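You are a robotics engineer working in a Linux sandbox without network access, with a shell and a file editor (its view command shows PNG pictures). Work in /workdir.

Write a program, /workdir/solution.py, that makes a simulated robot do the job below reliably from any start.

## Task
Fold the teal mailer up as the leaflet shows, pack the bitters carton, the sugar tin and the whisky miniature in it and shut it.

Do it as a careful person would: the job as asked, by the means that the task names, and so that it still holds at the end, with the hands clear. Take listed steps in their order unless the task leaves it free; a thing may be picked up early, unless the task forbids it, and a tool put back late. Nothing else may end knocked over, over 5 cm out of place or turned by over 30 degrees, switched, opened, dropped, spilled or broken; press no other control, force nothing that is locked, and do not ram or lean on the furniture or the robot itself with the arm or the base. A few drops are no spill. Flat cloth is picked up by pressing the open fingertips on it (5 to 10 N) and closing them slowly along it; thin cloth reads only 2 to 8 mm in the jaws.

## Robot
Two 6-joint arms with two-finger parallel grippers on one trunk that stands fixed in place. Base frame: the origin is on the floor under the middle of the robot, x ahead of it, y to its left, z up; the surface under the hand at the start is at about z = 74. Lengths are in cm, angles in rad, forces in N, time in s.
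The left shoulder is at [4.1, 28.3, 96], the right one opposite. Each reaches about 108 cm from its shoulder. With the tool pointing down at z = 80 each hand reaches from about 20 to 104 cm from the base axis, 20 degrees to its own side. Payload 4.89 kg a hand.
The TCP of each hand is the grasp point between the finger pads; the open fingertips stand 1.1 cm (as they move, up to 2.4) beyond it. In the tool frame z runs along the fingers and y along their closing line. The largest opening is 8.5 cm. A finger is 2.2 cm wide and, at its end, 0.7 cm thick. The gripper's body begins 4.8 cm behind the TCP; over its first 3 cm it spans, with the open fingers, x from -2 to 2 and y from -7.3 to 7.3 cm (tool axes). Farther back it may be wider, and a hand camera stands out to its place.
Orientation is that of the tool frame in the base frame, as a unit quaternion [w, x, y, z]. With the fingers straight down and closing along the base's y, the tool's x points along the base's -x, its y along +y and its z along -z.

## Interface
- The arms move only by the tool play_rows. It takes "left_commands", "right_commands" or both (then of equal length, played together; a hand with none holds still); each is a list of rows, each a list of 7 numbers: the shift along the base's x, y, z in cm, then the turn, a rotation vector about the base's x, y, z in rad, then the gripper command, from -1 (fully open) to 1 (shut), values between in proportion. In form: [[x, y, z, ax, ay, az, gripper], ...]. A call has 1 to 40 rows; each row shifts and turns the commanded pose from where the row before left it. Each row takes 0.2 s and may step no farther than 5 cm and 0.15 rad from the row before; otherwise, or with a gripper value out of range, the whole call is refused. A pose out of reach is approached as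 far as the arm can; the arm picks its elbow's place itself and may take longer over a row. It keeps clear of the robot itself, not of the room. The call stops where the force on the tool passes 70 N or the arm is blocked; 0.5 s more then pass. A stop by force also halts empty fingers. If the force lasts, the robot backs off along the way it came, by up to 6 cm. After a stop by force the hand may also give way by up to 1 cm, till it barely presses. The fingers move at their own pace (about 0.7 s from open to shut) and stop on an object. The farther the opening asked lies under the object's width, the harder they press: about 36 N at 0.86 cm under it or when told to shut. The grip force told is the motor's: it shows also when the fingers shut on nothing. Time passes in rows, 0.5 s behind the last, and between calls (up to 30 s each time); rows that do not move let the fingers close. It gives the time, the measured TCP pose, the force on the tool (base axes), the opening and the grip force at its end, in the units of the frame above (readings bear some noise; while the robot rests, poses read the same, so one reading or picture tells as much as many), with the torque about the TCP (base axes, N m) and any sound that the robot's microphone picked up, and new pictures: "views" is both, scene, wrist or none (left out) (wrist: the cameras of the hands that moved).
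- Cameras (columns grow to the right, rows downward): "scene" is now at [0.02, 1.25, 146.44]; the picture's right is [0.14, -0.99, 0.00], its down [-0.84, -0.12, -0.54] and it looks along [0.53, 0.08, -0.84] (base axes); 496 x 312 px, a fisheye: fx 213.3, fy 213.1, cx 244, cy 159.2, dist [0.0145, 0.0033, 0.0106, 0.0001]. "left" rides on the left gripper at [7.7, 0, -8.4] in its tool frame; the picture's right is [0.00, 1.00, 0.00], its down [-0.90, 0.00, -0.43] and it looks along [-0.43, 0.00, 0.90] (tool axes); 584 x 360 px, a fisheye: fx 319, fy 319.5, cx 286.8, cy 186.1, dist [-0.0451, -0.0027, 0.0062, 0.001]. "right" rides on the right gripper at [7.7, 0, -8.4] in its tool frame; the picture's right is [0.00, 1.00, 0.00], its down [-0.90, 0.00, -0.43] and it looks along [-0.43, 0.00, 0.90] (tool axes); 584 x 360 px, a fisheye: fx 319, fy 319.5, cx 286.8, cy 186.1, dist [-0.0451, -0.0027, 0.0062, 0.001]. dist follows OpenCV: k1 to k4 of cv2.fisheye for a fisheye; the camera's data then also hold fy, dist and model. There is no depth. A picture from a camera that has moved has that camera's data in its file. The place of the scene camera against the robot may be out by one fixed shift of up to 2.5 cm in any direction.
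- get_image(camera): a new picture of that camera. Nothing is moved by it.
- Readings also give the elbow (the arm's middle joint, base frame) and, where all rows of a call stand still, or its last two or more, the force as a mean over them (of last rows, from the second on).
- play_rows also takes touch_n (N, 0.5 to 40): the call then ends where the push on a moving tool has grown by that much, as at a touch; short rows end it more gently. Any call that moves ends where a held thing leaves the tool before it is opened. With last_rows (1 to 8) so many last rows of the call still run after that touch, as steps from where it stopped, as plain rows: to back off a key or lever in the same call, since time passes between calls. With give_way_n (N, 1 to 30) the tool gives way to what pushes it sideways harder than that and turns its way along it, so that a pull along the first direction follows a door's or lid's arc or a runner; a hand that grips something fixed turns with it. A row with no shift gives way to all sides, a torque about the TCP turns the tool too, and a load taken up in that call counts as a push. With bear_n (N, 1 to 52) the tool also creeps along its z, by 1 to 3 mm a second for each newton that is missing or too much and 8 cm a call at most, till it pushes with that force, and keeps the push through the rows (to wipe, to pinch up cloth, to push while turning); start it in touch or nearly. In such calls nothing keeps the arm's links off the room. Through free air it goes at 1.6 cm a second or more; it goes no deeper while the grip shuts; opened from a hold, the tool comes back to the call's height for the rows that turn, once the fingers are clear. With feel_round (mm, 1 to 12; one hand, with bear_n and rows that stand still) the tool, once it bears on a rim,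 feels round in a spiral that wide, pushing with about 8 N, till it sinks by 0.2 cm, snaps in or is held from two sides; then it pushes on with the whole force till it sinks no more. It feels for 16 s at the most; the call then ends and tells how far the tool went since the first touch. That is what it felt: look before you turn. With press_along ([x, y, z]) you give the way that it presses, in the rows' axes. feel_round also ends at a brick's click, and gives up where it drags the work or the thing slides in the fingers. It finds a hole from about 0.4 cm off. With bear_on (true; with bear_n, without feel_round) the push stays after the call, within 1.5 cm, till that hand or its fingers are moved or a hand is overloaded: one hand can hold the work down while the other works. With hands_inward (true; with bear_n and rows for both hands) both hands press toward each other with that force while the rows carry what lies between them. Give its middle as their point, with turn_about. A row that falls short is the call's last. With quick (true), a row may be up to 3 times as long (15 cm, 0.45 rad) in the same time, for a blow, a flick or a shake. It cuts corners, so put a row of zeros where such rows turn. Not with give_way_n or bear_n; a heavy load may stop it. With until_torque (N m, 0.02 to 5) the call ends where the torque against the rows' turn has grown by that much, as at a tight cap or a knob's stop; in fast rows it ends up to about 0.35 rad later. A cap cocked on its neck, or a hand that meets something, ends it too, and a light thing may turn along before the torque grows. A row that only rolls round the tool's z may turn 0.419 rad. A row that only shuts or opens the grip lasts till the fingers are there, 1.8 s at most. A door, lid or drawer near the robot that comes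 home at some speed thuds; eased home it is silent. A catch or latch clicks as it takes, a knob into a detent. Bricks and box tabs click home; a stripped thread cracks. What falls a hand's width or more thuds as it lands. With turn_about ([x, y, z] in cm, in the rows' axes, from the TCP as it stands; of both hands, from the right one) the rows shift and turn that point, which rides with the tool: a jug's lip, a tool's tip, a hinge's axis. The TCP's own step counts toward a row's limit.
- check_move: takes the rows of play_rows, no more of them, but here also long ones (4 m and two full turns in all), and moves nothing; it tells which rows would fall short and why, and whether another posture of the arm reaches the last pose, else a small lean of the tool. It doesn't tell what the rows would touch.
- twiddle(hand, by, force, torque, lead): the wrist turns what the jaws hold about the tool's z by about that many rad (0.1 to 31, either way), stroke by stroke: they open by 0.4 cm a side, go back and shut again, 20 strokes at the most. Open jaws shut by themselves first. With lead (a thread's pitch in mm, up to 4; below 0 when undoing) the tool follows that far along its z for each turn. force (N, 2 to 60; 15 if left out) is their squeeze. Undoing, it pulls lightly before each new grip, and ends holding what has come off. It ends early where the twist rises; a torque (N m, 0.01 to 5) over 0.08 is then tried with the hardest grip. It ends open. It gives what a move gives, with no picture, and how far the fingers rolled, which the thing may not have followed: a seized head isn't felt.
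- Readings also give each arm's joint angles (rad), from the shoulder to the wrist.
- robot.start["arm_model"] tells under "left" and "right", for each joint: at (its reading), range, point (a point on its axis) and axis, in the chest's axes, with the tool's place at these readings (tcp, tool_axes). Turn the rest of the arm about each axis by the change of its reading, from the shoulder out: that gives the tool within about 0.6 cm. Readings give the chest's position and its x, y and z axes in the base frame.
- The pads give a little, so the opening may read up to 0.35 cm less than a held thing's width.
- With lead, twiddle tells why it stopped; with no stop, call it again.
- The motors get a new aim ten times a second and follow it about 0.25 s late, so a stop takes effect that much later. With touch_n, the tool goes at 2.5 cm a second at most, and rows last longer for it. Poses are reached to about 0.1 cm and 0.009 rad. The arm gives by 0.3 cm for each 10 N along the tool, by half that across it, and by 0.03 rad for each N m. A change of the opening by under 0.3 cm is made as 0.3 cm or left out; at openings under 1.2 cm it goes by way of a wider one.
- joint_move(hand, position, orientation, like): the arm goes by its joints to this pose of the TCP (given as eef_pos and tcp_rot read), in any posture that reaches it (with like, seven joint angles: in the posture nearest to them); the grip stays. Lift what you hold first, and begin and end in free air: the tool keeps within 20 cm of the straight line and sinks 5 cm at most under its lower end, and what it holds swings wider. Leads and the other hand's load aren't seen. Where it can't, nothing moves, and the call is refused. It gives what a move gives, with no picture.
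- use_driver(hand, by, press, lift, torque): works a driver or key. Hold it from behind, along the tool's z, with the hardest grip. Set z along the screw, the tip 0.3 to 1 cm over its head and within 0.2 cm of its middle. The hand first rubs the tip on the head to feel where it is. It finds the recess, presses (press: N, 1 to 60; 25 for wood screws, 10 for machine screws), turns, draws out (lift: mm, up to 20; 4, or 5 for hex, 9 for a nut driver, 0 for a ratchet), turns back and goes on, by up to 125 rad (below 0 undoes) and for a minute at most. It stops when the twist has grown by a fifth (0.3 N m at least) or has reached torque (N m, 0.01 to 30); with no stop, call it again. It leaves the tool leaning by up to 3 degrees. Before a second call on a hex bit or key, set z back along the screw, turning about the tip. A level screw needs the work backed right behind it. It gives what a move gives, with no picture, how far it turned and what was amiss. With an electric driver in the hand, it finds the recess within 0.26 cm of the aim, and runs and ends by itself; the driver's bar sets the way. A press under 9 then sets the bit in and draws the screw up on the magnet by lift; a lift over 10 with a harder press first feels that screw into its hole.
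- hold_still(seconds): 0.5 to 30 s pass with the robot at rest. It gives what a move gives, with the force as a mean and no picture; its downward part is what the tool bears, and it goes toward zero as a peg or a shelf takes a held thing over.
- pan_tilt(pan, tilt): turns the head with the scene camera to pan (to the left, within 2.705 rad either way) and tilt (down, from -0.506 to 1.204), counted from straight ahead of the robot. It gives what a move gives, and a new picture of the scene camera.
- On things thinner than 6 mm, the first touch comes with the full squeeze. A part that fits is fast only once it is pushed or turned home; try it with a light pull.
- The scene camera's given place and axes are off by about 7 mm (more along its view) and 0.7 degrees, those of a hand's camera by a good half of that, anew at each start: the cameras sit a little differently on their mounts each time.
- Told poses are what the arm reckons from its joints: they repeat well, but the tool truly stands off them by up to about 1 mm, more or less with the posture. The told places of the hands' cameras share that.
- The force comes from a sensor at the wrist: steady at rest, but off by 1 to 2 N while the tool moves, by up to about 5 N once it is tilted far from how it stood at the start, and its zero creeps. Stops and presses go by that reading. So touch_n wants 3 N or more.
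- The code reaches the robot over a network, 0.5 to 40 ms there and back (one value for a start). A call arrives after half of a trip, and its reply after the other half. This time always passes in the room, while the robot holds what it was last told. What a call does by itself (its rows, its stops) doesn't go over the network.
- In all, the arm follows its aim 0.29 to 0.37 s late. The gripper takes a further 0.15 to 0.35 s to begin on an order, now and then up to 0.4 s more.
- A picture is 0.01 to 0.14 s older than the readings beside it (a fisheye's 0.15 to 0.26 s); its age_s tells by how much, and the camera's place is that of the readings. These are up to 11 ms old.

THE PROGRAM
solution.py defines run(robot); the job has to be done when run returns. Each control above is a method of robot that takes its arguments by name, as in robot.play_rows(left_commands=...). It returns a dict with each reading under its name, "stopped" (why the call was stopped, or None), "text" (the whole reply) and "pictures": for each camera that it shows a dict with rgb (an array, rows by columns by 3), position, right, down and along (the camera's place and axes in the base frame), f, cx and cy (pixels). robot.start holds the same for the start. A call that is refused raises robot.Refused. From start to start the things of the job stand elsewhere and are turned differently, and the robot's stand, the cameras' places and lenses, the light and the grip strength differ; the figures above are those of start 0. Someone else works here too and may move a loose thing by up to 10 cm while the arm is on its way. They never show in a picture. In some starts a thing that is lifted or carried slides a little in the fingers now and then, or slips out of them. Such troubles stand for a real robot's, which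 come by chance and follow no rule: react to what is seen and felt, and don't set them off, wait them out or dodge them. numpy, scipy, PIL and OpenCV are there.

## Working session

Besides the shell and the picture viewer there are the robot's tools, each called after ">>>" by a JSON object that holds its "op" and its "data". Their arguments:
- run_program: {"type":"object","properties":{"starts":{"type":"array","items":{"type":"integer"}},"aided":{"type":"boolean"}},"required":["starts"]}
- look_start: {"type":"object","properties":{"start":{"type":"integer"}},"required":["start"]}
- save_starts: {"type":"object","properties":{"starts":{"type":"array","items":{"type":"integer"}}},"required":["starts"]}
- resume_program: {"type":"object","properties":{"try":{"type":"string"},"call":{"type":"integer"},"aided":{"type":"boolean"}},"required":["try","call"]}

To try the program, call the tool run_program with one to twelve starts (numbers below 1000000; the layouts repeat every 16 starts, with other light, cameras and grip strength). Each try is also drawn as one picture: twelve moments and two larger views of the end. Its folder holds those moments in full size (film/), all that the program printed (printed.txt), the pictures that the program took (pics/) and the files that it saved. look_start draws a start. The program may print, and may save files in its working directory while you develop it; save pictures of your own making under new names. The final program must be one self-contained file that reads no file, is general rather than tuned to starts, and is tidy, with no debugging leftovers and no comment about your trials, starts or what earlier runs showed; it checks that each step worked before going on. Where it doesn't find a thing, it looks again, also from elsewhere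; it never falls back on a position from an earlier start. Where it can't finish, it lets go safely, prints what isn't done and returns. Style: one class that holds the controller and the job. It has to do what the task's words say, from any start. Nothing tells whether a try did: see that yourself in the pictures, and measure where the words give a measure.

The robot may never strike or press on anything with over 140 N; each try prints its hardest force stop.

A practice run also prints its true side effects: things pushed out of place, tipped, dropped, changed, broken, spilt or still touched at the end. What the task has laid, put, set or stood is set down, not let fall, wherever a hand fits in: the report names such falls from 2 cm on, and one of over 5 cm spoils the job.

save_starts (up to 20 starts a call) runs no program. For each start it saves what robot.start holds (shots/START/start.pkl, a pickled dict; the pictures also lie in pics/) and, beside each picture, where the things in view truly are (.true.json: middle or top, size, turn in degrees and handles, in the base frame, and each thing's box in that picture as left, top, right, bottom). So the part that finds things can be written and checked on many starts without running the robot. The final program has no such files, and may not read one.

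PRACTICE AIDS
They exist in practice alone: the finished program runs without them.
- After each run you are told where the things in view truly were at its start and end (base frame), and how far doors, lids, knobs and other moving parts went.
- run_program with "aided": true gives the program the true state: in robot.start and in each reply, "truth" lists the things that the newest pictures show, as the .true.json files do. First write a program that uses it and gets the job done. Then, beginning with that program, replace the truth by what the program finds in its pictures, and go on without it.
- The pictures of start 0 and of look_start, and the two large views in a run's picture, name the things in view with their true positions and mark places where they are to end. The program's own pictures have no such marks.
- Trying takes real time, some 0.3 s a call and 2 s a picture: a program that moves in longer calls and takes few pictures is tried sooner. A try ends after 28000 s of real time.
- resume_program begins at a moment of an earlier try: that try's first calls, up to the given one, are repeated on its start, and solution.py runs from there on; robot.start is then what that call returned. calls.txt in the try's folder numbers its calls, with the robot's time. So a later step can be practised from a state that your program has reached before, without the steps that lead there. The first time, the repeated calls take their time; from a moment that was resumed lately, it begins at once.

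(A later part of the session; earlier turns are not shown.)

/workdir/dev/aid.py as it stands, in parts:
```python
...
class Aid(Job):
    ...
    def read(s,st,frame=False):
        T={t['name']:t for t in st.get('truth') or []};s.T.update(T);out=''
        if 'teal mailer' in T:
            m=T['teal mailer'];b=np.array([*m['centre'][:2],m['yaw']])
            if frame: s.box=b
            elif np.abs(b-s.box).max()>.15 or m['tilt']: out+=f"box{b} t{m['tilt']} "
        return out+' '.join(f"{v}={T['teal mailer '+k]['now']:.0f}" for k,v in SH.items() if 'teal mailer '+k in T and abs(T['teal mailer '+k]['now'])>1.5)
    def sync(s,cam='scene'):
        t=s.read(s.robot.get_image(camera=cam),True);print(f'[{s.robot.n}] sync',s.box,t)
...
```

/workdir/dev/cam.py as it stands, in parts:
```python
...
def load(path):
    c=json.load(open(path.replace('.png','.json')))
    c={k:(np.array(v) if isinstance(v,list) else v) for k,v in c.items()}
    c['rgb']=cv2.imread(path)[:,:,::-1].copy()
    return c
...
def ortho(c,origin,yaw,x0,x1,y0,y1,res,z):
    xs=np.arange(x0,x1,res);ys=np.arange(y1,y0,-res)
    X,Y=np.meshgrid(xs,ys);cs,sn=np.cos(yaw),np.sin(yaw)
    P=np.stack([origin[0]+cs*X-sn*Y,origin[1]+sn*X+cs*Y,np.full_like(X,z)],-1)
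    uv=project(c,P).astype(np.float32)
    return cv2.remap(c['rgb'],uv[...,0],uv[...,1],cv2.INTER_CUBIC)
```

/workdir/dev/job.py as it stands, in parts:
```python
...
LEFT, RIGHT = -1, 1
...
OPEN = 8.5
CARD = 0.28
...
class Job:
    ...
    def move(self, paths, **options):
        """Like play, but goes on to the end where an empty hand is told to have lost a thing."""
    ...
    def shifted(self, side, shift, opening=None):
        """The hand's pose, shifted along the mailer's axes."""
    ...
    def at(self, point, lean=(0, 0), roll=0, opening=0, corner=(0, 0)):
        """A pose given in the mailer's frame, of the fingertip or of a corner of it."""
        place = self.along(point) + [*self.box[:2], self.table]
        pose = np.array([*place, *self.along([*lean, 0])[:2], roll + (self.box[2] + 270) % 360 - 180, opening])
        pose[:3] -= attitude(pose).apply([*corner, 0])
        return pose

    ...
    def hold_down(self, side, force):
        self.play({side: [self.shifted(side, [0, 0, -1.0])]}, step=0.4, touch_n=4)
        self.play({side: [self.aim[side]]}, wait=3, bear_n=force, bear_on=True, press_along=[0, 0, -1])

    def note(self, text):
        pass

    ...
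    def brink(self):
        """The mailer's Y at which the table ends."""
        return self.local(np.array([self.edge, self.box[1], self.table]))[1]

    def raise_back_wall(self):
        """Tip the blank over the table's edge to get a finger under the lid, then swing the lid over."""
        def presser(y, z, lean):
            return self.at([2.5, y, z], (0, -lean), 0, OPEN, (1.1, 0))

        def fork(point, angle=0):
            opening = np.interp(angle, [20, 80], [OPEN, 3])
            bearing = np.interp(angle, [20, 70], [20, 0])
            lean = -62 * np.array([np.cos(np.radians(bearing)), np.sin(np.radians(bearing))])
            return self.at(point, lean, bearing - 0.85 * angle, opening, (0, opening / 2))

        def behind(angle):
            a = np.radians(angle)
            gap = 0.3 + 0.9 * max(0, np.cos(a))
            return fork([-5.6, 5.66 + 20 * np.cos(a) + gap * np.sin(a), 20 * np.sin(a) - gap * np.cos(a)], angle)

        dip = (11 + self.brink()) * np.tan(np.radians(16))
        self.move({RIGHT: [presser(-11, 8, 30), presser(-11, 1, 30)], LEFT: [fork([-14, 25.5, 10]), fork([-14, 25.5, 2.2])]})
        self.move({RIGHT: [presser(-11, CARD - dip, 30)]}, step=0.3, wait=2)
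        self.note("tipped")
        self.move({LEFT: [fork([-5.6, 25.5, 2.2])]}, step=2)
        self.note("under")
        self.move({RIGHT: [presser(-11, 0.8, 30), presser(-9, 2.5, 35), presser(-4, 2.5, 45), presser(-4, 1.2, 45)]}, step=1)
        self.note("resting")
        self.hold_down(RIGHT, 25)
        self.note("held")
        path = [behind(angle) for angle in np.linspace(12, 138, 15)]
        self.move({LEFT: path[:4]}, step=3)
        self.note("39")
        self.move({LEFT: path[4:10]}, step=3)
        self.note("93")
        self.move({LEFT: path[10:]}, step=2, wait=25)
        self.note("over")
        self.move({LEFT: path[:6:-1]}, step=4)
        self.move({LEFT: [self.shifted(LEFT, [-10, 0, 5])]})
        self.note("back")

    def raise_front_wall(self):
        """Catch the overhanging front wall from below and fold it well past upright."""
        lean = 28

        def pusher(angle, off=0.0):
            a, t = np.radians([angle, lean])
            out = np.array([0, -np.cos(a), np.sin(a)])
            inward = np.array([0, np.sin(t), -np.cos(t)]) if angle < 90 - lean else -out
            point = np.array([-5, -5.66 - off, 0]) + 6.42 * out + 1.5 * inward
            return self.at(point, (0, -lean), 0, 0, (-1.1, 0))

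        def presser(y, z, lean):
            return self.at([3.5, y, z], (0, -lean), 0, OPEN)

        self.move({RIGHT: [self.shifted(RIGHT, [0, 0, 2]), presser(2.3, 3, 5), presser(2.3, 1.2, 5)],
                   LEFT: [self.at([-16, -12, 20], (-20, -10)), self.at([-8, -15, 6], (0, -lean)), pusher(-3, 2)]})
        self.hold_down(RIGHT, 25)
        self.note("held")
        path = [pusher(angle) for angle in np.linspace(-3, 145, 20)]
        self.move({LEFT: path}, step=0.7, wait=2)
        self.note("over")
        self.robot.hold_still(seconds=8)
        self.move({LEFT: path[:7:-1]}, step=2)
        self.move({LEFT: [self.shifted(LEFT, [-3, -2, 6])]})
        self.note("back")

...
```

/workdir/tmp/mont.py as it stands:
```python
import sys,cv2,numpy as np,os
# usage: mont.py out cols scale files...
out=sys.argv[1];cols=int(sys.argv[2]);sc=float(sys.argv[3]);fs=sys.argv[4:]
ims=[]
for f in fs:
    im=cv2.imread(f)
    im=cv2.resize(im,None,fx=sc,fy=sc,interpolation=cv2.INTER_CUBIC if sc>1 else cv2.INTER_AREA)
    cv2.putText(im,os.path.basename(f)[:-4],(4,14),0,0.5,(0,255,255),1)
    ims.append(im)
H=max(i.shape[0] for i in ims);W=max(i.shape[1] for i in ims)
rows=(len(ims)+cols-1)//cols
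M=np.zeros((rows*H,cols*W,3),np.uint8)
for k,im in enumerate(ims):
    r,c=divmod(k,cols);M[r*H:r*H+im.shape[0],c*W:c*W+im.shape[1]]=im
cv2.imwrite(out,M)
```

View /workdir/tmp/m.png

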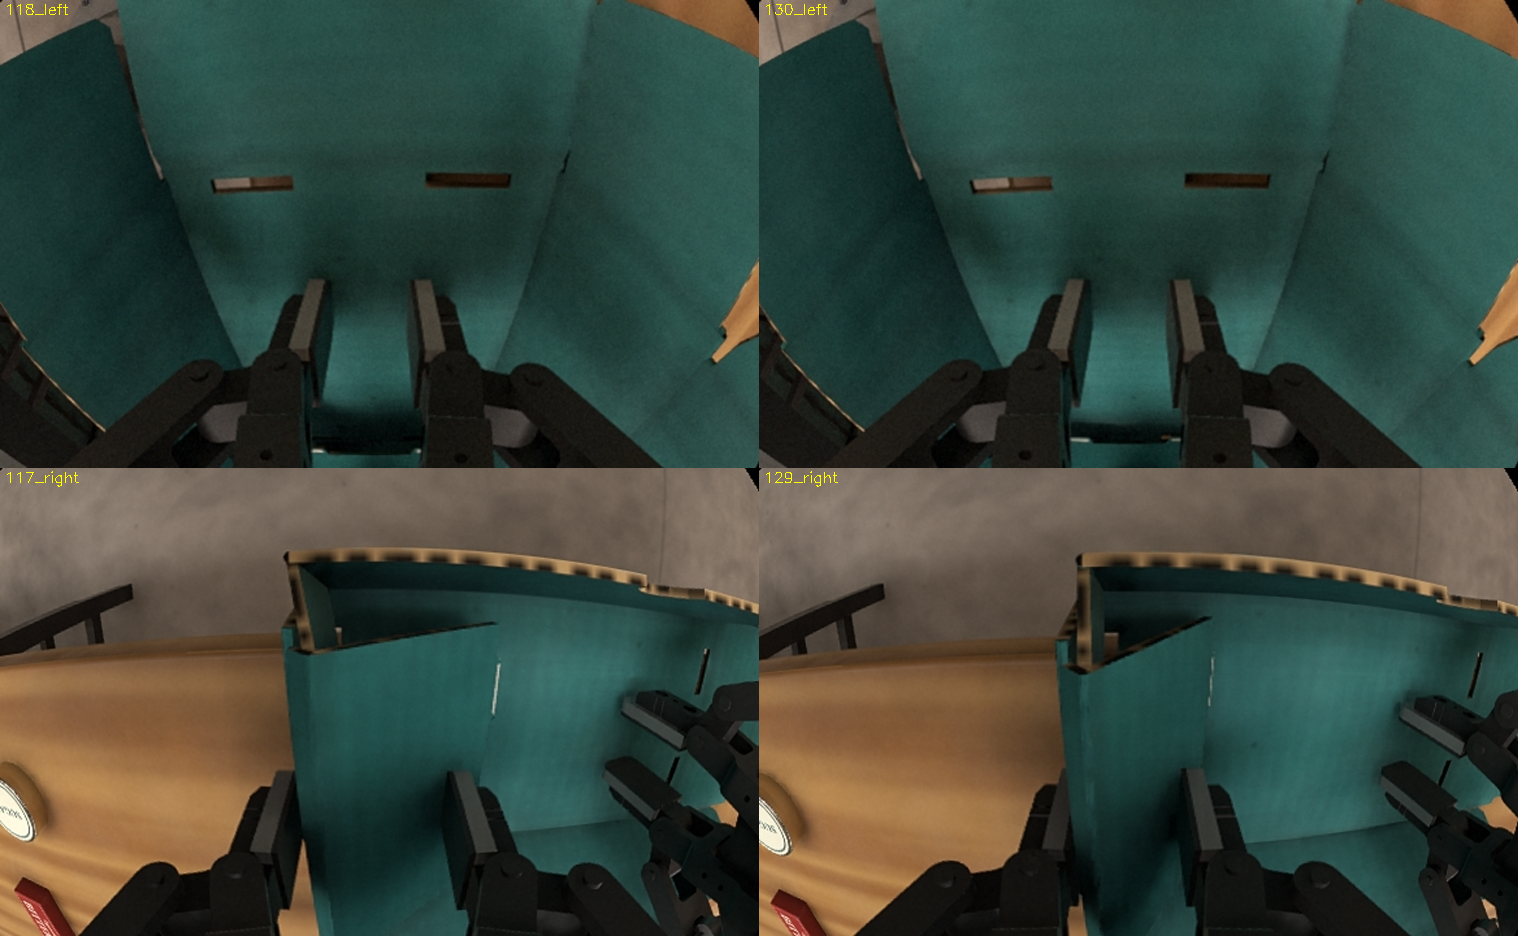

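```bash
cd /workdir; grep -n "PAN" -A22 dev/lib.py | head -60; ls tmp; ls runs/002_start0/pics/*.png | head -40
```

```text
91:PAN={ # parent, pivot xy, outward xy, length
92- 'F':(None,(0,-5.66),(0,-1),6.42),'B':(None,(0,5.66),(0,1),6.47),
93- 'Lid':('B',(0,12.13),(0,1),10.97),'T':('Lid',(0,23.1),(0,1),5.85)}
94-for S,sg in(('L',-1),('R',1)):
95:    PAN.update({S+'O':(None,(9.33*sg,0),(sg,0),6.5),S+'T':(S+'O',(15.83*sg,0),(sg,0),.68),S+'I':(S+'T',(16.51*sg,0),(sg,0),6.2),
96-     S+'Fe':('F',(8.98*sg,-8.97),(sg,0),5.06),S+'Be':('B',(8.98*sg,8.97),(sg,0),5.06),S+'W':('Lid',(8.2*sg,17.5),(sg,0),4.85)})
97-def fk(n,A):
98-    "returns R,t mapping flat-blank coordinates to folded ones"
99-    if n is None: return Rot.identity(),np.zeros(3)
100:    par,pv,out,L=PAN[n];R,t=fk(par,A);pv=np.array([*pv,TH/2])
101-    Q=Rot.from_rotvec(np.radians(A.get(n,0))*np.cross([*out,0],[0,0,1]))
102-    return R*Q,R.apply(pv-Q.apply(pv))+t
103-def pt(n,A,p):
104-    R,t=fk(n,A);return R.apply(p)+t
L002.png
L003.png
L005.png
L006.png
L007.png
a.py
all.png
e.png
m.png
m1.png
m2.png
mont.py
reach.py
runs/002_start0/pics/000_left.png
runs/002_start0/pics/000_right.png
runs/002_start0/pics/000_scene.png
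runs/002_start0/pics/002_left.png
runs/002_start0/pics/003_left.png
runs/002_start0/pics/005_left.png
runs/002_start0/pics/006_left.png
runs/002_start0/pics/007_left.png
runs/002_start0/pics/009_left.png
runs/002_start0/pics/010_left.png
runs/002_start0/pics/011_left.png
runs/002_start0/pics/013_left.png
runs/002_start0/pics/014_left.png
```

```bash
cd /workdir; python3 tmp/mont.py tmp/m.png 3 0.9 runs/002_start0/pics/00[2-9]_left.png runs/002_start0/pics/01*_left.png
```

```text
(no output)
```

View /workdir/tmp/m.png

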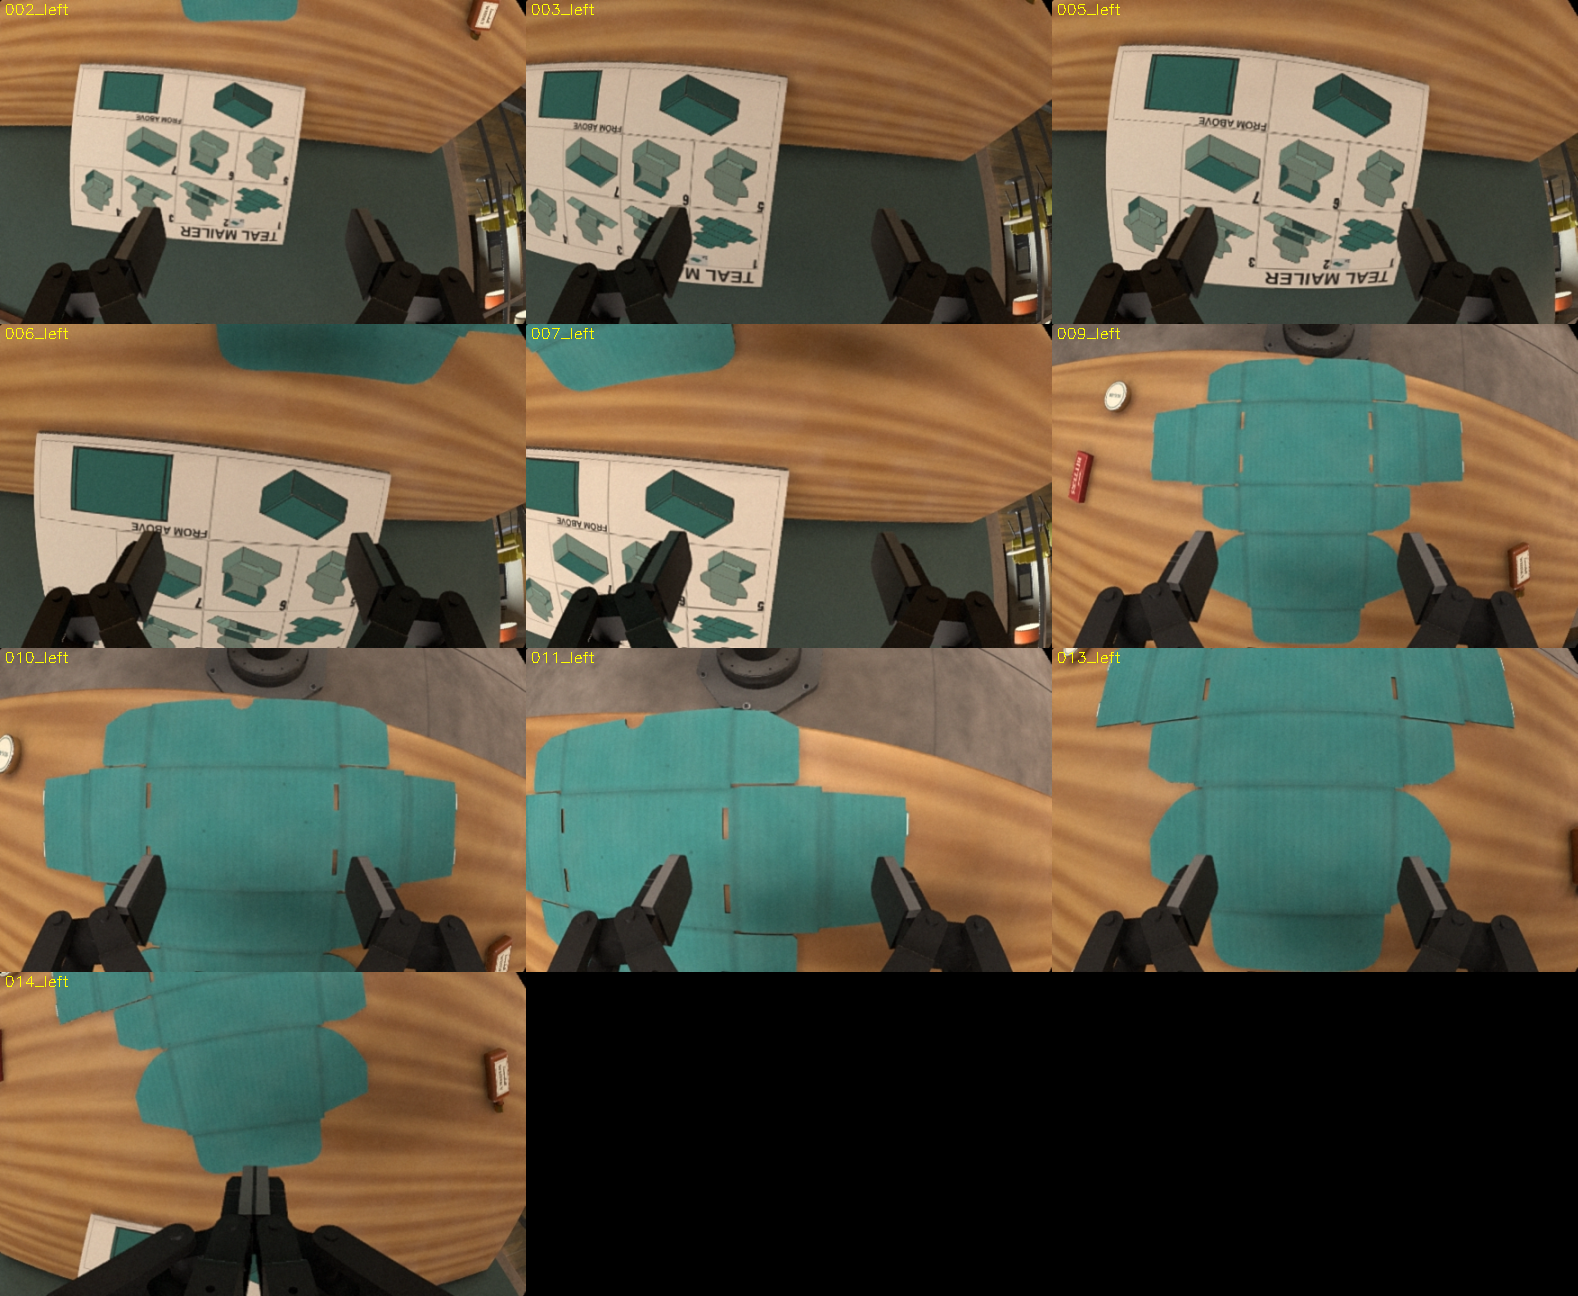

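```bash
cd /workdir; cat > tmp/a.py <<'E'
import sys; sys.path.insert(0,'dev')
from cam import *
c=load('runs/002_start0/pics/011_left.png')
x0,x1,y0,y1,res=-24,-5,-14,1,.02
im=ortho(c,(60.6,5.2),np.radians(-81.3),x0,x1,y0,y1,res,74.28)[:,:,::-1].copy()
for x in range(x0,x1):
    u=int((x-x0)/res); cv2.line(im,(u,0),(u,im.shape[0]),(90,90,90),1); cv2.putText(im,str(x),(u+2,12),0,.4,(255,255,255))
for y in range(y0,y1):
    v=int((y1-y)/res); cv2.line(im,(0,v),(im.shape[1],v),(90,90,90),1); cv2.putText(im,str(y),(2,v-2),0,.4,(255,255,255))
cv2.imwrite('tmp/m.png',im)
E
python3 tmp/a.py
```

```text
(no output)
```

View /workdir/tmp/m.png

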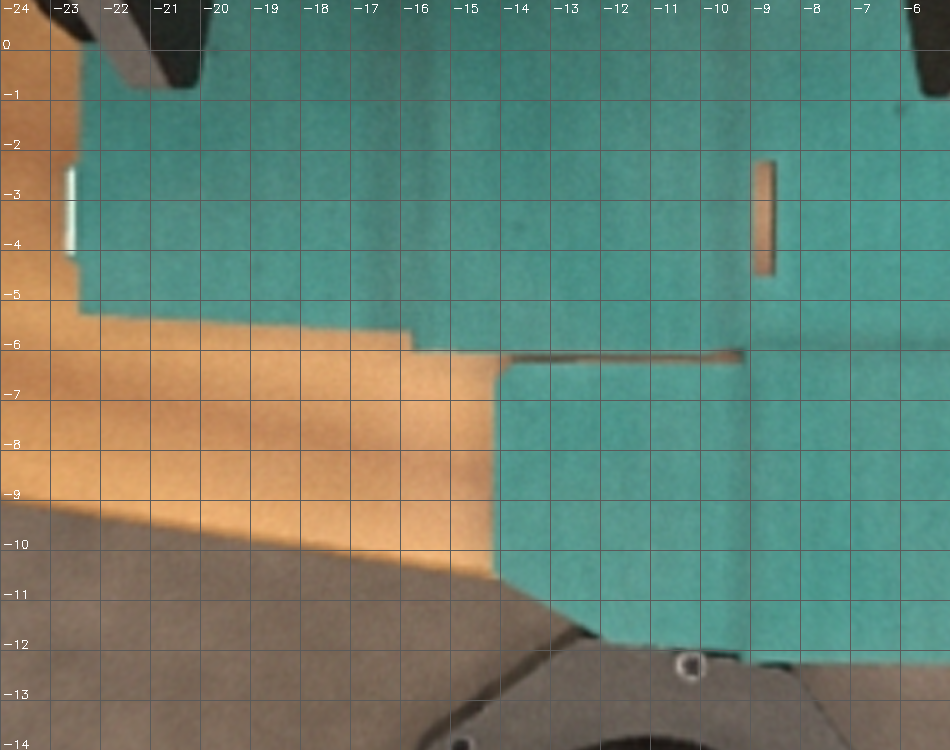

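```bash
cd /workdir
python3 - <<'E'
import re
s=open('dev/job.py').read()
old=s[s.index("        path = [behind(angle) for angle in np.linspace(12, 138, 15)]"):s.index("    def raise_front_wall")]
new='''        self.move({LEFT: [behind(angle) for angle in (12, 21, 30, 39, 48, 57, 66, 75, 84, 93, 80, 65, 48)]}, step=3)
        self.note("48")

        def weight(z):
            return self.at([18, 0, z], (20, 0), 90, OPEN)

        self.move({RIGHT: [presser(-6, 4, 45), self.at([12, -6, 8], (15, -25), 30, OPEN), weight(6), weight(1.3)]})
        self.hold_down(RIGHT, 25)
        self.note("held")
        path = [behind(angle) for angle in np.linspace(57, 166, 13)]
        self.move({LEFT: path[:9]}, step=3)
        self.note("130")
        self.move({LEFT: path[9:]}, step=2, wait=2)
        self.note("over")
        self.robot.hold_still(seconds=8)
        self.move({LEFT: path[:3:-1]}, step=4)
        self.move({LEFT: [self.shifted(LEFT, [-12, 0, 5])], RIGHT: [self.shifted(RIGHT, [2, 0, 8])]})
        self.note("back")

'''
s=s.replace(old,new)
open('dev/job.py','w').write(s)
E
cat > solution.py <<'E'
import sys; sys.path.insert(0,'/workdir/dev')
from aid import *
def run(robot):
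    j=Aid(robot)
    j.sync()
    j.raise_back_wall()
E
cat runs/017_start0/solution.py; cat runs/021_start0/solution.py
```

```text
import sys; sys.path.insert(0,'/workdir/dev')
from aid import *
def run(robot):
    j=Aid(robot)
    j.raise_back_wall()
import sys; sys.path.insert(0,'/workdir/dev')
from aid import *
def run(robot):
    j=Aid(robot)
    j.move({RIGHT:[j.shifted(RIGHT,[0,0,3]),j.at([13,-3,10],(0,-10),0,OPEN)],LEFT:[j.at([-18,0,22],(-30,0),-30,OPEN),j.at([-13,0,10],(0,0),0,OPEN)]})
    j.drag2((50.8,3,-90))
    j.sync()
    j.raise_front_wall()
    j.move({RIGHT:[j.shifted(RIGHT,[0,0,10]),j.at([19,-2,14],(20,0),-90)]})
    j.sync()
    j.cams=('scene','right')
    j.hold_base(LEFT)
    j.fold_ears(RIGHT)
    j.sync()
    j.roll_side_wall(RIGHT)
```

>>> {"op": "resume_program", "data": {"try": "014_start0", "call": 6, "aided": true}}

```text
start 0: the program ran to its end; ended at 56 s after 25 calls; force stops 0; side effects: none; picture: runs/024_start0/film.png
truly, at the start (base frame, cm): teal mailer middle [60.6, 5.2, 74.1], turned -81.0 degrees; bitters carton middle [70.7, -33.0, 74.9], turned -9.0 degrees; teal mailer inside top [61.0, 5.3, 74.3], turned -81.0 degrees; sugar tin middle [56.6, -27.0, 74.9], turned -95.0 degrees; whisky miniature middle [75.1, 43.9, 75.0], turned 24.0 degrees; teal mailer left inner wall middle [57.7, 24.7, 74.1], turned to 0.0 degrees (shut 90.0, open 0.0); teal mailer left wall top middle [58.2, 21.2, 74.1], turned to 0.0 degrees (shut 90.0, open 0.0); teal mailer left front ear middle [50.2, 15.3, 74.1], turned to -0.0 degrees (shut 90.0, open 0.0); teal mailer left outer wall middle [58.8, 17.7, 74.1], turned to -0.0 degrees (shut 90.0, open 0.0); teal mailer left back ear middle [67.6, 17.9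, 74.1], turned to 0.0 degrees (shut 90.0, open 0.0); teal mailer front wall middle [51.9, 3.9, 74.1], turned to 0.0 degrees (shut 90.0, open 0.0); teal mailer right inner wall middle [63.6, -14.3, 74.1], turned to 0.0 degrees (shut 90.0, open 0.0); teal mailer right front ear middle [53.7, -7.5, 74.1], turned to -0.0 degrees (shut 90.0, open 0.0); teal mailer right wall top middle [63.0, -10.8, 74.1], turned to 0.0 degrees (shut 90.0, open 0.0); teal mailer back wall middle [69.4, 6.5, 74.1], turned to -0.0 degrees (shut 90.0, open 0.0); teal mailer right outer wall middle [62.5, -7.2, 74.1], turned to -0.0 degrees (shut 90.0, open 0.0)
truly, at the end (base frame, cm): teal mailer middle [55.8, 2.7, 74.1], turned -91.0 degrees; bitters carton middle [70.7, -33.0, 74.9], turned -9.0 degrees; teal mailer inside top [56.2, 2.7, 74.3], turned -91.0 degrees; sugar tin middle [56.6, -27.0, 74.9], turned -95.0 degrees; whisky miniature middle [75.1, 43.9, 75.0], turned 24.0 degrees; teal mailer right inner wall middle [55.5, -17.0, 74.1], turned to 0.6 degrees (shut 90.0, open 0.0); teal mailer right wall top middle [55.6, -13.5, 74.2], turned to -0.6 degrees (shut 90.0, open 0.0); teal mailer right lid wing middle [60.9, -8.0, 85.9], turned to 0.0 degrees (shut 90.0, open 0.0); teal mailer right outer wall middle [55.6, -9.9, 74.2], turned to 0.1 degrees (shut 90.0, open 0.0); teal mailer right back ear middle [61.8, -8.9, 77.2], turned to -1.0 degrees (shut 90.0, open 0.0); teal mailer right front ear middle [46.9, -8.7, 74.2], turned to 0.7 degrees (shut 90.0, open 0.0); teal mailer left lid wing middle [61.2, 13.2, 85.9], turned to 0.0 degrees (shut 90.0, open 0.0); teal mailer tuck flap middle [59.0, 2.6, 94.0], turned to 1.3 degrees (shut 90.0, open 0.0); teal mailer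 lid middle [61.1, 2.6, 85.9], turned to 22.2 degrees (shut 90.0, open 0.0); teal mailer back wall middle [61.9, 2.6, 77.4], turned to 81.8 degrees (shut 90.0, open 0.0); teal mailer front wall middle [46.9, 2.8, 74.2], turned to 1.1 degrees (shut 90.0, open 0.0)
truly, parts that move: teal mailer left inner wall turns from 90 (shut) to 0 (open) degrees: 0 at the start, 0 to 0.1 on the way, 0.1 at the end; teal mailer left wall top turns from 90 (shut) to 0 (open) degrees: 0 at the start, -0.1 to 0 on the way, -0.1 at the end; teal mailer left front ear turns from 90 (shut) to 0 (open) degrees: -0 at the start, -0 to -0 on the way, 0 at the end; teal mailer left outer wall turns from 90 (shut) to 0 (open) degrees: -0 at the start, -0 to -0 on the way, 0 at the end; teal mailer left back ear turns from 90 (shut) to 0 (open) degrees: 0 at the start, -1 to 0 on the way, -1 at the end; teal mailer front wall turns from 90 (shut) to 0 (open) degrees: 0 at the start, -3.3 to 2.8 on the way, 1.1 at the end; teal mailer right inner wall turns from 90 (shut) to 0 (open) degrees: 0 at the start, 0 to 0.8 on the way, 0.6 at the end; teal mailer right front ear turns from 90 (shut) to 0 (open) degrees: -0 at the start, -0 to 0.7 on the way, 0.7 at the end
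[1] sync [ 56.    2.9 -90. ] 
[4] tipped: l[-12.14 26.17 5.95]F[-0.9 -2.9 -0.8]w8.5 r[ 2.43 -10.  0.1 ]F[1.2 0.2 2.6]w8.5 box[ 55.8 2.9 -90. ] t10 F=-3
[6] under: l[-3.79 26.25 5.98]F[-1.1 -3. -0.6]w8.5 r[ 2.45 -10.01 0.07]F[ 0.1 -0.2 2.6]w8.5 box[ 55.8 2.9 -90. ] t11 F=-3
[8] resting: l[-3.78 26.24 5.98]F[-1.3 -2.8 -0.9]w8.5 r[ 2.5 -3.13 2.01]F[ 2. -1.1 0.1]w8.5 box[ 55.9 2.9 -90. ] t6 
[11] held: l[-3.78 26.22 6. ]F[-1.4 -2.8 -1.4]w8.5 r[ 2.5 -3.1 1.02]F[ 3.2 -0.5 17.7]w8.6 B=8 Lid=5
[13] 48: l[-4.26 18.05 16.28]F[-1.1 -2.8 -0.8]w6.0 r[ 2.52 -3.08 1.02]F[ 3.4 0.8 25.2]w8.6 box[ 56. 2.8 -91. ] t0 B=47 Lid=3
[17] held: l[-4.34 18.01 16.25]F[-0.8 -2.8 -1. ]w6.0 r[17.97 0.09 0.58]F[ 0.6 -1.8 19.7]w8.6 box[ 55.8 2.7 -91. ] t0 B=46 Lid=2
[19] 130: l[-5.89 -8.29 15.19]F[-0.4 -2.1 -0.3]w3.0 r[17.97 0.1 0.58]F[ 0.4 -2. 23.7]w8.6 box[ 55.8 2.7 -91. ] t0 Lid=7
[21] over: l[ -6.23 -14.57 4.13]F[-0.7 -2.8 1. ]w3.0 r[17.97 0.1 0.57]F[ 0.3 -2.5 24.1]w8.6 box[ 55.8 2.7 -91. ] t0 Lid=42 RBe=-5
[25] back: l[-17.53 3.44 25.2 ]F[-0.4 -2.5 -0.4]w3.0 r[19.95 0. 7.67]F[1.1 0.8 0.1]w8.5 box[ 55.8 2.7 -91. ] t0 B=82 Lid=22
```

```bash
cd /workdir
cp dev/job.py dev/job_fork.py
python3 - <<'E'
s=open('dev/job.py').read()
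old=s[s.index("    def raise_back_wall"):s.index("    def raise_front_wall")]
new='''    def raise_back_wall(self):
        """Tip the blank over the table's edge to get a finger under the lid, then swing the lid over."""
        def presser(y, z, lean):
            return self.at([2.5, y, z], (0, -lean), 0, OPEN, (1.1, 0))

        def weight(z):
            return self.at([18, 0, z], (20, 0), 90, OPEN)

        def rod(angle, radius, x=-10.2):
            cos, sin = np.cos(np.radians(angle)), np.sin(np.radians(angle))
            gap = 0.14 + 1.1 * sin + max(3.1 * cos, -0.8 * cos)
            return self.at([x, 5.66 + radius * cos + gap * sin, radius * sin - gap * cos], (-60, 0))

        dip = (11 + self.brink()) * np.tan(np.radians(20))
        self.move({RIGHT: [presser(-11, 8, 30), presser(-11, 1, 30)], LEFT: [rod(50, 14, -17), rod(24, 12.5, -16)]})
        self.move({RIGHT: [presser(-11, CARD - dip, 30)]}, step=0.3, wait=2)
        self.note("tipped")
        self.move({LEFT: [rod(24, 12.5)]}, step=2)
        self.note("under")
        self.move({RIGHT: [presser(-11, 0.8, 30), presser(-9, 3.2, 30), presser(-3, 3.2, 30), presser(-3, 1.2, 30)]}, step=1)
        self.note("resting")
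        self.hold_down(RIGHT, 25)
        self.note("held")
        self.move({LEFT: [rod(angle, np.interp(angle, [40, 90], [12.5, 10.5])) for angle in (32, 40, 50, 60, 70, 80, 90)]}, step=2)
        self.note("90")
        self.move({LEFT: [rod(angle, 10.5) for angle in (75, 60, 46)]}, step=2)
        self.move({RIGHT: [presser(-4, 4, 30), self.at([12, -4, 8], (15, -20), 30, OPEN), weight(6), weight(1.3)]})
        self.hold_down(RIGHT, 25)
        self.note("held")
        path = [rod(angle, np.interp(angle, [90, 130], [10.5, 9.5]), np.interp(angle, [90, 130], [-10.2, -8.5]))
                for angle in np.linspace(56, 166, 12)]
        self.move({LEFT: path[:8]}, step=2)
        self.note("126")
        self.move({LEFT: path[8:10]}, step=1)
        self.note("146")
        self.move({LEFT: path[10:]}, step=1, wait=2)
        self.note("over")
        self.robot.hold_still(seconds=8)
        self.move({LEFT: path[:2:-1]}, step=2)
        self.move({LEFT: [self.shifted(LEFT, [-10, 0, 5])], RIGHT: [self.shifted(RIGHT, [2, 0, 8])]})
        self.note("back")

'''
s=s.replace(old,new)
open('dev/job.py','w').write(s)
E
cat > solution.py <<'E'
import sys; sys.path.insert(0,'/workdir/dev')
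from aid import *
def run(robot):
    j=Aid(robot)
    j.sync(); j.cams=('scene','left'); j.show=(LEFT,)
    j.raise_back_wall()
E
```

```text
(no output)
```

>>> {"op": "resume_program", "data": {"try": "014_start0", "call": 6, "aided": true}}

```text
start 0: the program ran to its end; ended at 53 s after 38 calls; force stops 0; side effects: none; picture: runs/025_start0/film.png
truly, at the start (base frame, cm): teal mailer middle [60.6, 5.2, 74.1], turned -81.0 degrees; bitters carton middle [70.7, -33.0, 74.9], turned -9.0 degrees; teal mailer inside top [61.0, 5.3, 74.3], turned -81.0 degrees; sugar tin middle [56.6, -27.0, 74.9], turned -95.0 degrees; whisky miniature middle [75.1, 43.9, 75.0], turned 24.0 degrees; teal mailer left inner wall middle [57.7, 24.7, 74.1], turned to 0.0 degrees (shut 90.0, open 0.0); teal mailer left wall top middle [58.2, 21.2, 74.1], turned to 0.0 degrees (shut 90.0, open 0.0); teal mailer left front ear middle [50.2, 15.3, 74.1], turned to -0.0 degrees (shut 90.0, open 0.0); teal mailer left outer wall middle [58.8, 17.7, 74.1], turned to -0.0 degrees (shut 90.0, open 0.0); teal mailer left back ear middle [67.6, 17.9, 74.1], turned to 0.0 degrees (shut 90.0, open 0.0); teal mailer front wall middle [51.9, 3.9, 74.1], turned to 0.0 degrees (shut 90.0, open 0.0); teal mailer right inner wall middle [63.6, -14.3, 74.1], turned to 0.0 degrees (shut 90.0, open 0.0); teal mailer right front ear middle [53.7, -7.5, 74.1], turned to -0.0 degrees (shut 90.0, open 0.0); teal mailer right wall top middle [63.0, -10.8, 74.1], turned to 0.0 degrees (shut 90.0, open 0.0); teal mailer back wall middle [69.4, 6.5, 74.1], turned to -0.0 degrees (shut 90.0, open 0.0); teal mailer right outer wall middle [62.5, -7.2, 74.1], turned to -0.0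 degrees (shut 90.0, open 0.0)
truly, at the end (base frame, cm): teal mailer middle [55.9, 2.2, 74.2], turned -93.0 degrees; bitters carton middle [70.7, -33.0, 74.9], turned -9.0 degrees; teal mailer inside top [56.3, 2.2, 74.3], turned -93.0 degrees; sugar tin middle [56.6, -27.0, 74.9], turned -95.0 degrees; whisky miniature middle [75.1, 43.9, 75.0], turned 24.0 degrees; teal mailer right inner wall middle [54.8, -17.4, 74.2], turned to 0.5 degrees (shut 90.0, open 0.0); teal mailer right wall top middle [55.0, -13.9, 74.2], turned to -0.5 degrees (shut 90.0, open 0.0); teal mailer right outer wall middle [55.2, -10.3, 74.2], turned to 0.0 degrees (shut 90.0, open 0.0); teal mailer right back ear middle [64.0, -9.7, 74.2], turned to 0.0 degrees (shut 90.0, open 0.0); teal mailer right front ear middle [46.5, -8.8, 74.3], turned to 1.3 degrees (shut 90.0, open 0.0); teal mailer left inner wall middle [56.9, 21.9, 74.2], turned to 0.1 degrees (shut 90.0, open 0.0); teal mailer left wall top middle [56.7, 18.4, 74.2], turned to -0.1 degrees (shut 90.0, open 0.0); teal mailer left back ear middle [65.2, 13.2, 74.2], turned to 0.0 degrees (shut 90.0, open 0.0); teal mailer right lid wing middle [72.9, -9.3, 74.2], turned to 0.1 degrees (shut 90.0, open 0.0); teal mailer left outer wall middle [56.6, 14.8, 74.2], turned to 0.0 degrees (shut 90.0, open 0.0); teal mailer back wall middle [64.8, 1.8, 74.2], turned to 0.3 degrees (shut 90.0, open 0.0)
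truly, parts that move: teal mailer left inner wall turns from 90 (shut) to 0 (open) degrees: 0 at the start, 0 to 0.1 on the way, 0.1 at the end; teal mailer left wall top turns from 90 (shut) to 0 (open) degrees: 0 at the start, -0.1 to 0 on the way, -0.1 at the end; teal mailer left front ear turns from 90 (shut) to 0 (open) degrees: -0 at the start, -0 to -0 on the way, 0 at the end; teal mailer left outer wall turns from 90 (shut) to 0 (open) degrees: -0 at the start, -0.3 to -0 on the way, 0 at the end; teal mailer left back ear turns from 90 (shut) to 0 (open) degrees: 0 at the start, 0 to 0 on the way, 0 at the end; teal mailer front wall turns from 90 (shut) to 0 (open) degrees: 0 at the start, -3.8 to 2.8 on the way, 1.2 at the end; teal mailer right inner wall turns from 90 (shut) to 0 (open) degrees: 0 at the start, 0 to 0.6 on the way, 0.5 at the end; teal mailer right front ear turns from 90 (shut) to 0 (open) degrees: -0 at the start, -0 to 1.4 on the way, 1.3 at the end
[1] sync [ 56.    2.9 -90. ] 
[5] tipped: l[-15.97 18.55 1.99]F[-0.7 -2.7 -0.5]w0.0 box[ 55.6 2.9 -90. ] t16 F=-4
[8] under: l[-10.21 18.54 2.01]F[-1.3 -2.5 -0.6]w0.0 box[ 55.6 2.6 -92. ] t17 F=-4
[11] resting: l[-10.24 18.53 1.99]F[-0.8 -2.9 -1.1]w0.0 box[ 55.8 2.4 -93. ] t10 LW=3
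[15] held: l[-10.23 18.5 1.98]F[-1.2 -3.1 -2. ]w0.0 box[ 56. 2.3 -93. ] t0 B=11 Lid=4 LW=19
[18] 90: l[-10.27 6.96 10.53]F[-0.6 -1.9 -0.8]w0.0 box[ 56. 2.3 -93. ] t0 
[24] held: l[-10.24 15.19 5.45]F[-0.8 -3. -0.6]w0.0 box[ 55.9 2.3 -93. ] t0 LW=22
[27] 126: l[-8.68 1.19 8.7 ]F[-0.8 -2.8 -0.3]w0.0 box[ 55.9 2.3 -93. ] t0 
[30] 146: l[-8.59 -1.41 6.55]F[-1. -2.5 -0.8]w0.0 box[ 55.9 2.3 -93. ] t0 
[33] over: l[-8.49 -3.3 3.51]F[-0.7 -2.6 -0.3]w0.0 box[ 55.9 2.3 -93. ] t0 
[38] back: l[-20.22 7.91 15.4 ]F[-0.6 -2.8 -1. ]w0.0 box[ 55.9 2.2 -93. ] t0
```

```bash
cd /workdir
cat dev/arm.py; cat tmp/reach.py | head -30
```

```text
import numpy as np, pickle
from scipy.spatial.transform import Rotation as Rot
AM=pickle.load(open('/workdir/shots/0/start.pkl','rb'))['arm_model']
class Arm:
    def __init__(s,h):
        m=AM[h];k=[0,1,3,4,5,6]
        s.q0=np.array(m['at'])[k];s.rng=np.array(m['range'])[k];s.pt=np.array(m['point'])[k]+[0,0,96];s.ax=np.array(m['axis'])[k]
        s.ax/=np.linalg.norm(s.ax,axis=1)[:,None]
        s.tcp=np.array(m['tcp'])+[0,0,96];s.R=Rot.from_matrix(np.array(m['tool_axes']).T).as_matrix()
    def fk(s,q):
        R=np.eye(3);t=np.zeros(3);P=[];A=[]
        Qs=Rot.from_rotvec(s.ax*(q-s.q0)[:,None]).as_matrix()
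        for i in range(6):
            P.append(R@s.pt[i]+t);A.append(R@s.ax[i])
            t=t+R@(s.pt[i]-Qs[i]@s.pt[i]);R=R@Qs[i]
        return R@s.tcp+t,R@s.R,np.array(P),np.array(A)
    def ik(s,p,R,q=None):
        q=(s.q0 if q is None else q).copy()
        for it in range(60):
            t,Q,P,A=s.fk(q)
            e=np.r_[p-t,20*Rot.from_matrix(R@Q.T).as_rotvec()]
            if np.linalg.norm(e)<.01:break
            J=np.r_[np.cross(A,t-P).T,20*A.T]
            dq=J.T@np.linalg.solve(J@J.T+.5*np.eye(6),e)
            q+=dq*min(1,.4/np.abs(dq).max())
            q[2]=max(q[2],.035)
        return q,np.linalg.norm(e)
if __name__=='__main__':
    from lib import *
    a=Arm('left')
    for x0 in (50,66):
      for name,yaw,tip,R in [('lift',45,(0,30,0),lean(90,0,-90)),('45',45,(0,21,16),lean(90,45,-90)),('100',45,(0,0,21),lean(90,45,-90)),('135',45,(0,2,4),lean(90,25,-90)),
        ('side',0,(-24,0,0),lean(180,0,180)),('side45',0,(-18,0,9),lean(180,45,180)),('home',0,(-7,0,2),lean(0,15,180))]:
        M=Rot.from_euler('z',np.radians(yaw-90));p=M.apply(np.array(tip)-R.apply([0,0,2.4]))+[x0,0,74]
        q,e=a.ik(p,(M*R).as_matrix());print(x0,name,p,q,round(e,2))
import sys; sys.path.insert(0,'/workdir/dev')
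import numpy as np
from job import *
from arm import Arm
np.set_printoptions(precision=2,suppress=True,linewidth=200)
a=Arm('left');print(a.rng.T)
for yb in (-10,10):
  for edge in (42,58):
    q=None
    for ang in (15,60,100,143):
        A=np.radians(ang);Y=5.66+13*np.cos(A);z=74+13*np.sin(A)+2
        p=np.array([edge+8+Y,yb+9,z,0,80,180-ang,3.])
        if q is None:
            for t in np.linspace(0,1,8):
                pp=p.copy();pp[4:6]*=t;q,e=a.ik(tcp_of(pp),attitude(pp).as_matrix(),q)
        q,e=a.ik(tcp_of(p),attitude(p).as_matrix(),q);P=a.fk(q)[2]
        print(yb,edge,ang,q,round(e,1),P[2:5].round(0).tolist())
```

```bash
cd /workdir; cp dev/job_fork.py dev/job.py
python3 - <<'E'
s=open('dev/job.py').read()
old=s[s.index("        self.move({LEFT: [behind(angle) for angle in (12, 21"):s.index("    def raise_front_wall")]
new='''        path = [behind(angle) for angle in np.linspace(12, 129, 14)]
        self.move({LEFT: path}, step=3, wait=15)
        self.note("over")
        self.move({LEFT: path[:5:-1]}, step=4)
        self.move({LEFT: [self.shifted(LEFT, [-13, 0, 0])]})
        self.note("back")

    def crease_back_wall(self):
        """Press the back wall down so far that it springs back upright."""
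        def weight(z):
            return self.at([18, 0, z], (20, 0), 90, OPEN)

        def rod(angle, x=-7.0, off=0.0):
            cos, sin = np.cos(np.radians(angle)), np.sin(np.radians(angle))
            gap = 0.14 + off + 1.3 * sin + max(2.2 * cos, -0.8 * cos)
            bearing = np.interp(angle, [90, 140], [-17, 0])
            lean = np.interp(angle, [100, 160], [-60, -40]) * np.array([np.cos(np.radians(bearing)), np.sin(np.radians(bearing))])
            return self.at([x, 5.66 + 8 * cos + gap * sin, 8 * sin - gap * cos], lean, bearing)

        self.move({RIGHT: [self.shifted(RIGHT, [0, -1, 3]), self.at([12, -6, 8], (15, -25), 30, OPEN), weight(6), weight(1.3)],
                   LEFT: [rod(62, -20, 0.5), rod(62, -18, 0.5), rod(62, -7, 0.5)]})
        self.hold_down(RIGHT, 30)
        self.note("held")
        path = [rod(angle) for angle in np.linspace(63, 163, 11)]
        self.move({LEFT: path[:7]}, step=1.5)
        self.note("123")
        self.move({LEFT: path[7:9]}, step=1)
        self.note("143")
        self.move({LEFT: path[9:]}, step=1, wait=2)
        self.note("over")
        self.robot.hold_still(seconds=8)
        self.move({LEFT: path[:1:-1]}, step=1.5)
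        self.move({LEFT: [rod(83, -20, 0.5)], RIGHT: [self.shifted(RIGHT, [2, 0, 8])]})
        self.note("back")

'''
s=s.replace(old,new)
open('dev/job.py','w').write(s)
E
cat > solution.py <<'E'
import sys; sys.path.insert(0,'/workdir/dev')
from aid import *
def run(robot):
    j=Aid(robot)
    j.note=lambda t:None
    j.raise_back_wall()
    del j.note
    j.sync(); j.cams=('scene','left','right'); j.show=(LEFT,)
    j.crease_back_wall()
E
```

```text
(no output)
```

>>> {"op": "resume_program", "data": {"try": "014_start0", "call": 6, "aided": true}}

```text
start 0: the program ran to its end; ended at 66 s after 35 calls; force stops 0; side effects: none; picture: runs/026_start0/film.png
truly, at the start (base frame, cm): teal mailer middle [60.6, 5.2, 74.1], turned -81.0 degrees; bitters carton middle [70.7, -33.0, 74.9], turned -9.0 degrees; teal mailer inside top [61.0, 5.3, 74.3], turned -81.0 degrees; sugar tin middle [56.6, -27.0, 74.9], turned -95.0 degrees; whisky miniature middle [75.1, 43.9, 75.0], turned 24.0 degrees; teal mailer left inner wall middle [57.7, 24.7, 74.1], turned to 0.0 degrees (shut 90.0, open 0.0); teal mailer left wall top middle [58.2, 21.2, 74.1], turned to 0.0 degrees (shut 90.0, open 0.0); teal mailer left front ear middle [50.2, 15.3, 74.1], turned to -0.0 degrees (shut 90.0, open 0.0); teal mailer left outer wall middle [58.8, 17.7, 74.1], turned to -0.0 degrees (shut 90.0, open 0.0); teal mailer left back ear middle [67.6, 17.9, 74.1], turned to 0.0 degrees (shut 90.0, open 0.0); teal mailer front wall middle [51.9, 3.9, 74.1], turned to 0.0 degrees (shut 90.0, open 0.0); teal mailer right inner wall middle [63.6, -14.3, 74.1], turned to 0.0 degrees (shut 90.0, open 0.0); teal mailer right front ear middle [53.7, -7.5,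 74.1], turned to -0.0 degrees (shut 90.0, open 0.0); teal mailer right wall top middle [63.0, -10.8, 74.1], turned to 0.0 degrees (shut 90.0, open 0.0); teal mailer back wall middle [69.4, 6.5, 74.1], turned to -0.0 degrees (shut 90.0, open 0.0); teal mailer right outer wall middle [62.5, -7.2, 74.1], turned to -0.0 degrees (shut 90.0, open 0.0)
truly, at the end (base frame, cm): teal mailer middle [55.5, 2.8, 74.1], turned -90.0 degrees; bitters carton middle [70.7, -33.0, 74.9], turned -9.0 degrees; teal mailer inside top [55.9, 2.8, 74.3], turned -90.0 degrees; sugar tin middle [56.6, -27.0, 74.9], turned -95.0 degrees; whisky miniature middle [75.1, 43.9, 75.0], turned 24.0 degrees; teal mailer right inner wall middle [55.5, -17.0, 74.1], turned to 0.6 degrees (shut 90.0, open 0.0); teal mailer right wall top middle [55.5, -13.4, 74.2], turned to -0.6 degrees (shut 90.0, open 0.0); teal mailer right lid wing middle [59.5, -7.9, 85.9], turned to 0.0 degrees (shut 90.0, open 0.0); teal mailer right outer wall middle [55.5, -9.8, 74.2], turned to 0.1 degrees (shut 90.0, open 0.0); teal mailer right back ear middle [61.7, -8.7, 77.3], turned to -13.4 degrees (shut 90.0, open 0.0); teal mailer left back ear middle [61.7, 14.2, 77.3], turned to -13.4 degrees (shut 90.0, open 0.0); teal mailer left lid wing middle [59.5, 13.4, 85.9], turned to 1.0 degrees (shut 90.0, open 0.0); teal mailer left inner wall middle [55.5, 22.5, 74.2], turned to 0.2 degrees (shut 90.0, open 0.0); teal mailer left wall top middle [55.5, 18.9, 74.2], turned to -0.1 degrees (shut 90.0, open 0.0); teal mailer right front ear middle [46.8, -8.8, 74.2], turned to 0.1 degrees (shut 90.0, open 0.0); teal mailer left outer wall middle [55.5, 15.4, 74.2], turned to 0.1 degrees (shut 90.0, open 0.0)
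truly, parts that move: teal mailer left inner wall turns from 90 (shut) to 0 (open) degrees: 0 at the start, 0 to 0.2 on the way, 0.2 at the end; teal mailer left wall top turns from 90 (shut) to 0 (open) degrees: 0 at the start, -0.1 to 0 on the way, -0.1 at the end; teal mailer left front ear turns from 90 (shut) to 0 (open) degrees: -0 at the start, -0 to -0 on the way, 0 at the end; teal mailer left outer wall turns from 90 (shut) to 0 (open) degrees: -0 at the start, -0 to 0.1 on the way, 0.1 at the end; teal mailer left back ear turns from 90 (shut) to 0 (open) degrees: 0 at the start, -29.1 to 0 on the way, -13.4 at the end; teal mailer front wall turns from 90 (shut) to 0 (open) degrees: 0 at the start, -3.5 to 2.8 on the way, 1.3 at the end; teal mailer right inner wall turns from 90 (shut) to 0 (open) degrees: 0 at the start, 0 to 0.9 on the way, 0.6 at the end; teal mailer right front ear turns from 90 (shut) to 0 (open) degrees: -0 at the start, -0 to 0.1 on the way, 0.1 at the end
[11] sync [ 56.    2.9 -91. ] B=65
[17] held: l[-6.98 12.03 5.69]F[-0. -2.5 -0.4]w0.0 box[ 55.7 2.8 -91. ] t0 B=65
[21] 123: l[-7. 2.87 7.63]F[-0.7 -0.3 0.2]w0.0 box[ 55.7 2.8 -91. ] t0 B=117
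[25] 143: l[-7.06 0.44 6.16]F[-1.9 -0. 1.7]w0.0 box[ 55.7 2.8 -91. ] t0 B=136 Lid=4
[29] over: l[-6.97 -1.18 4.16]F[ 1.8 6.5 15.9]w0.0 box[ 55.5 2.8 -90. ] t0 B=145 Lid=35 LBe=-16 RBe=-16
[35] back: l[-19.96 8.96 7.6 ]F[-0.3 -2.4 -0.4]w0.0 box[ 55.5 2.8 -90. ] t0 LBe=-13 RBe=-13
```

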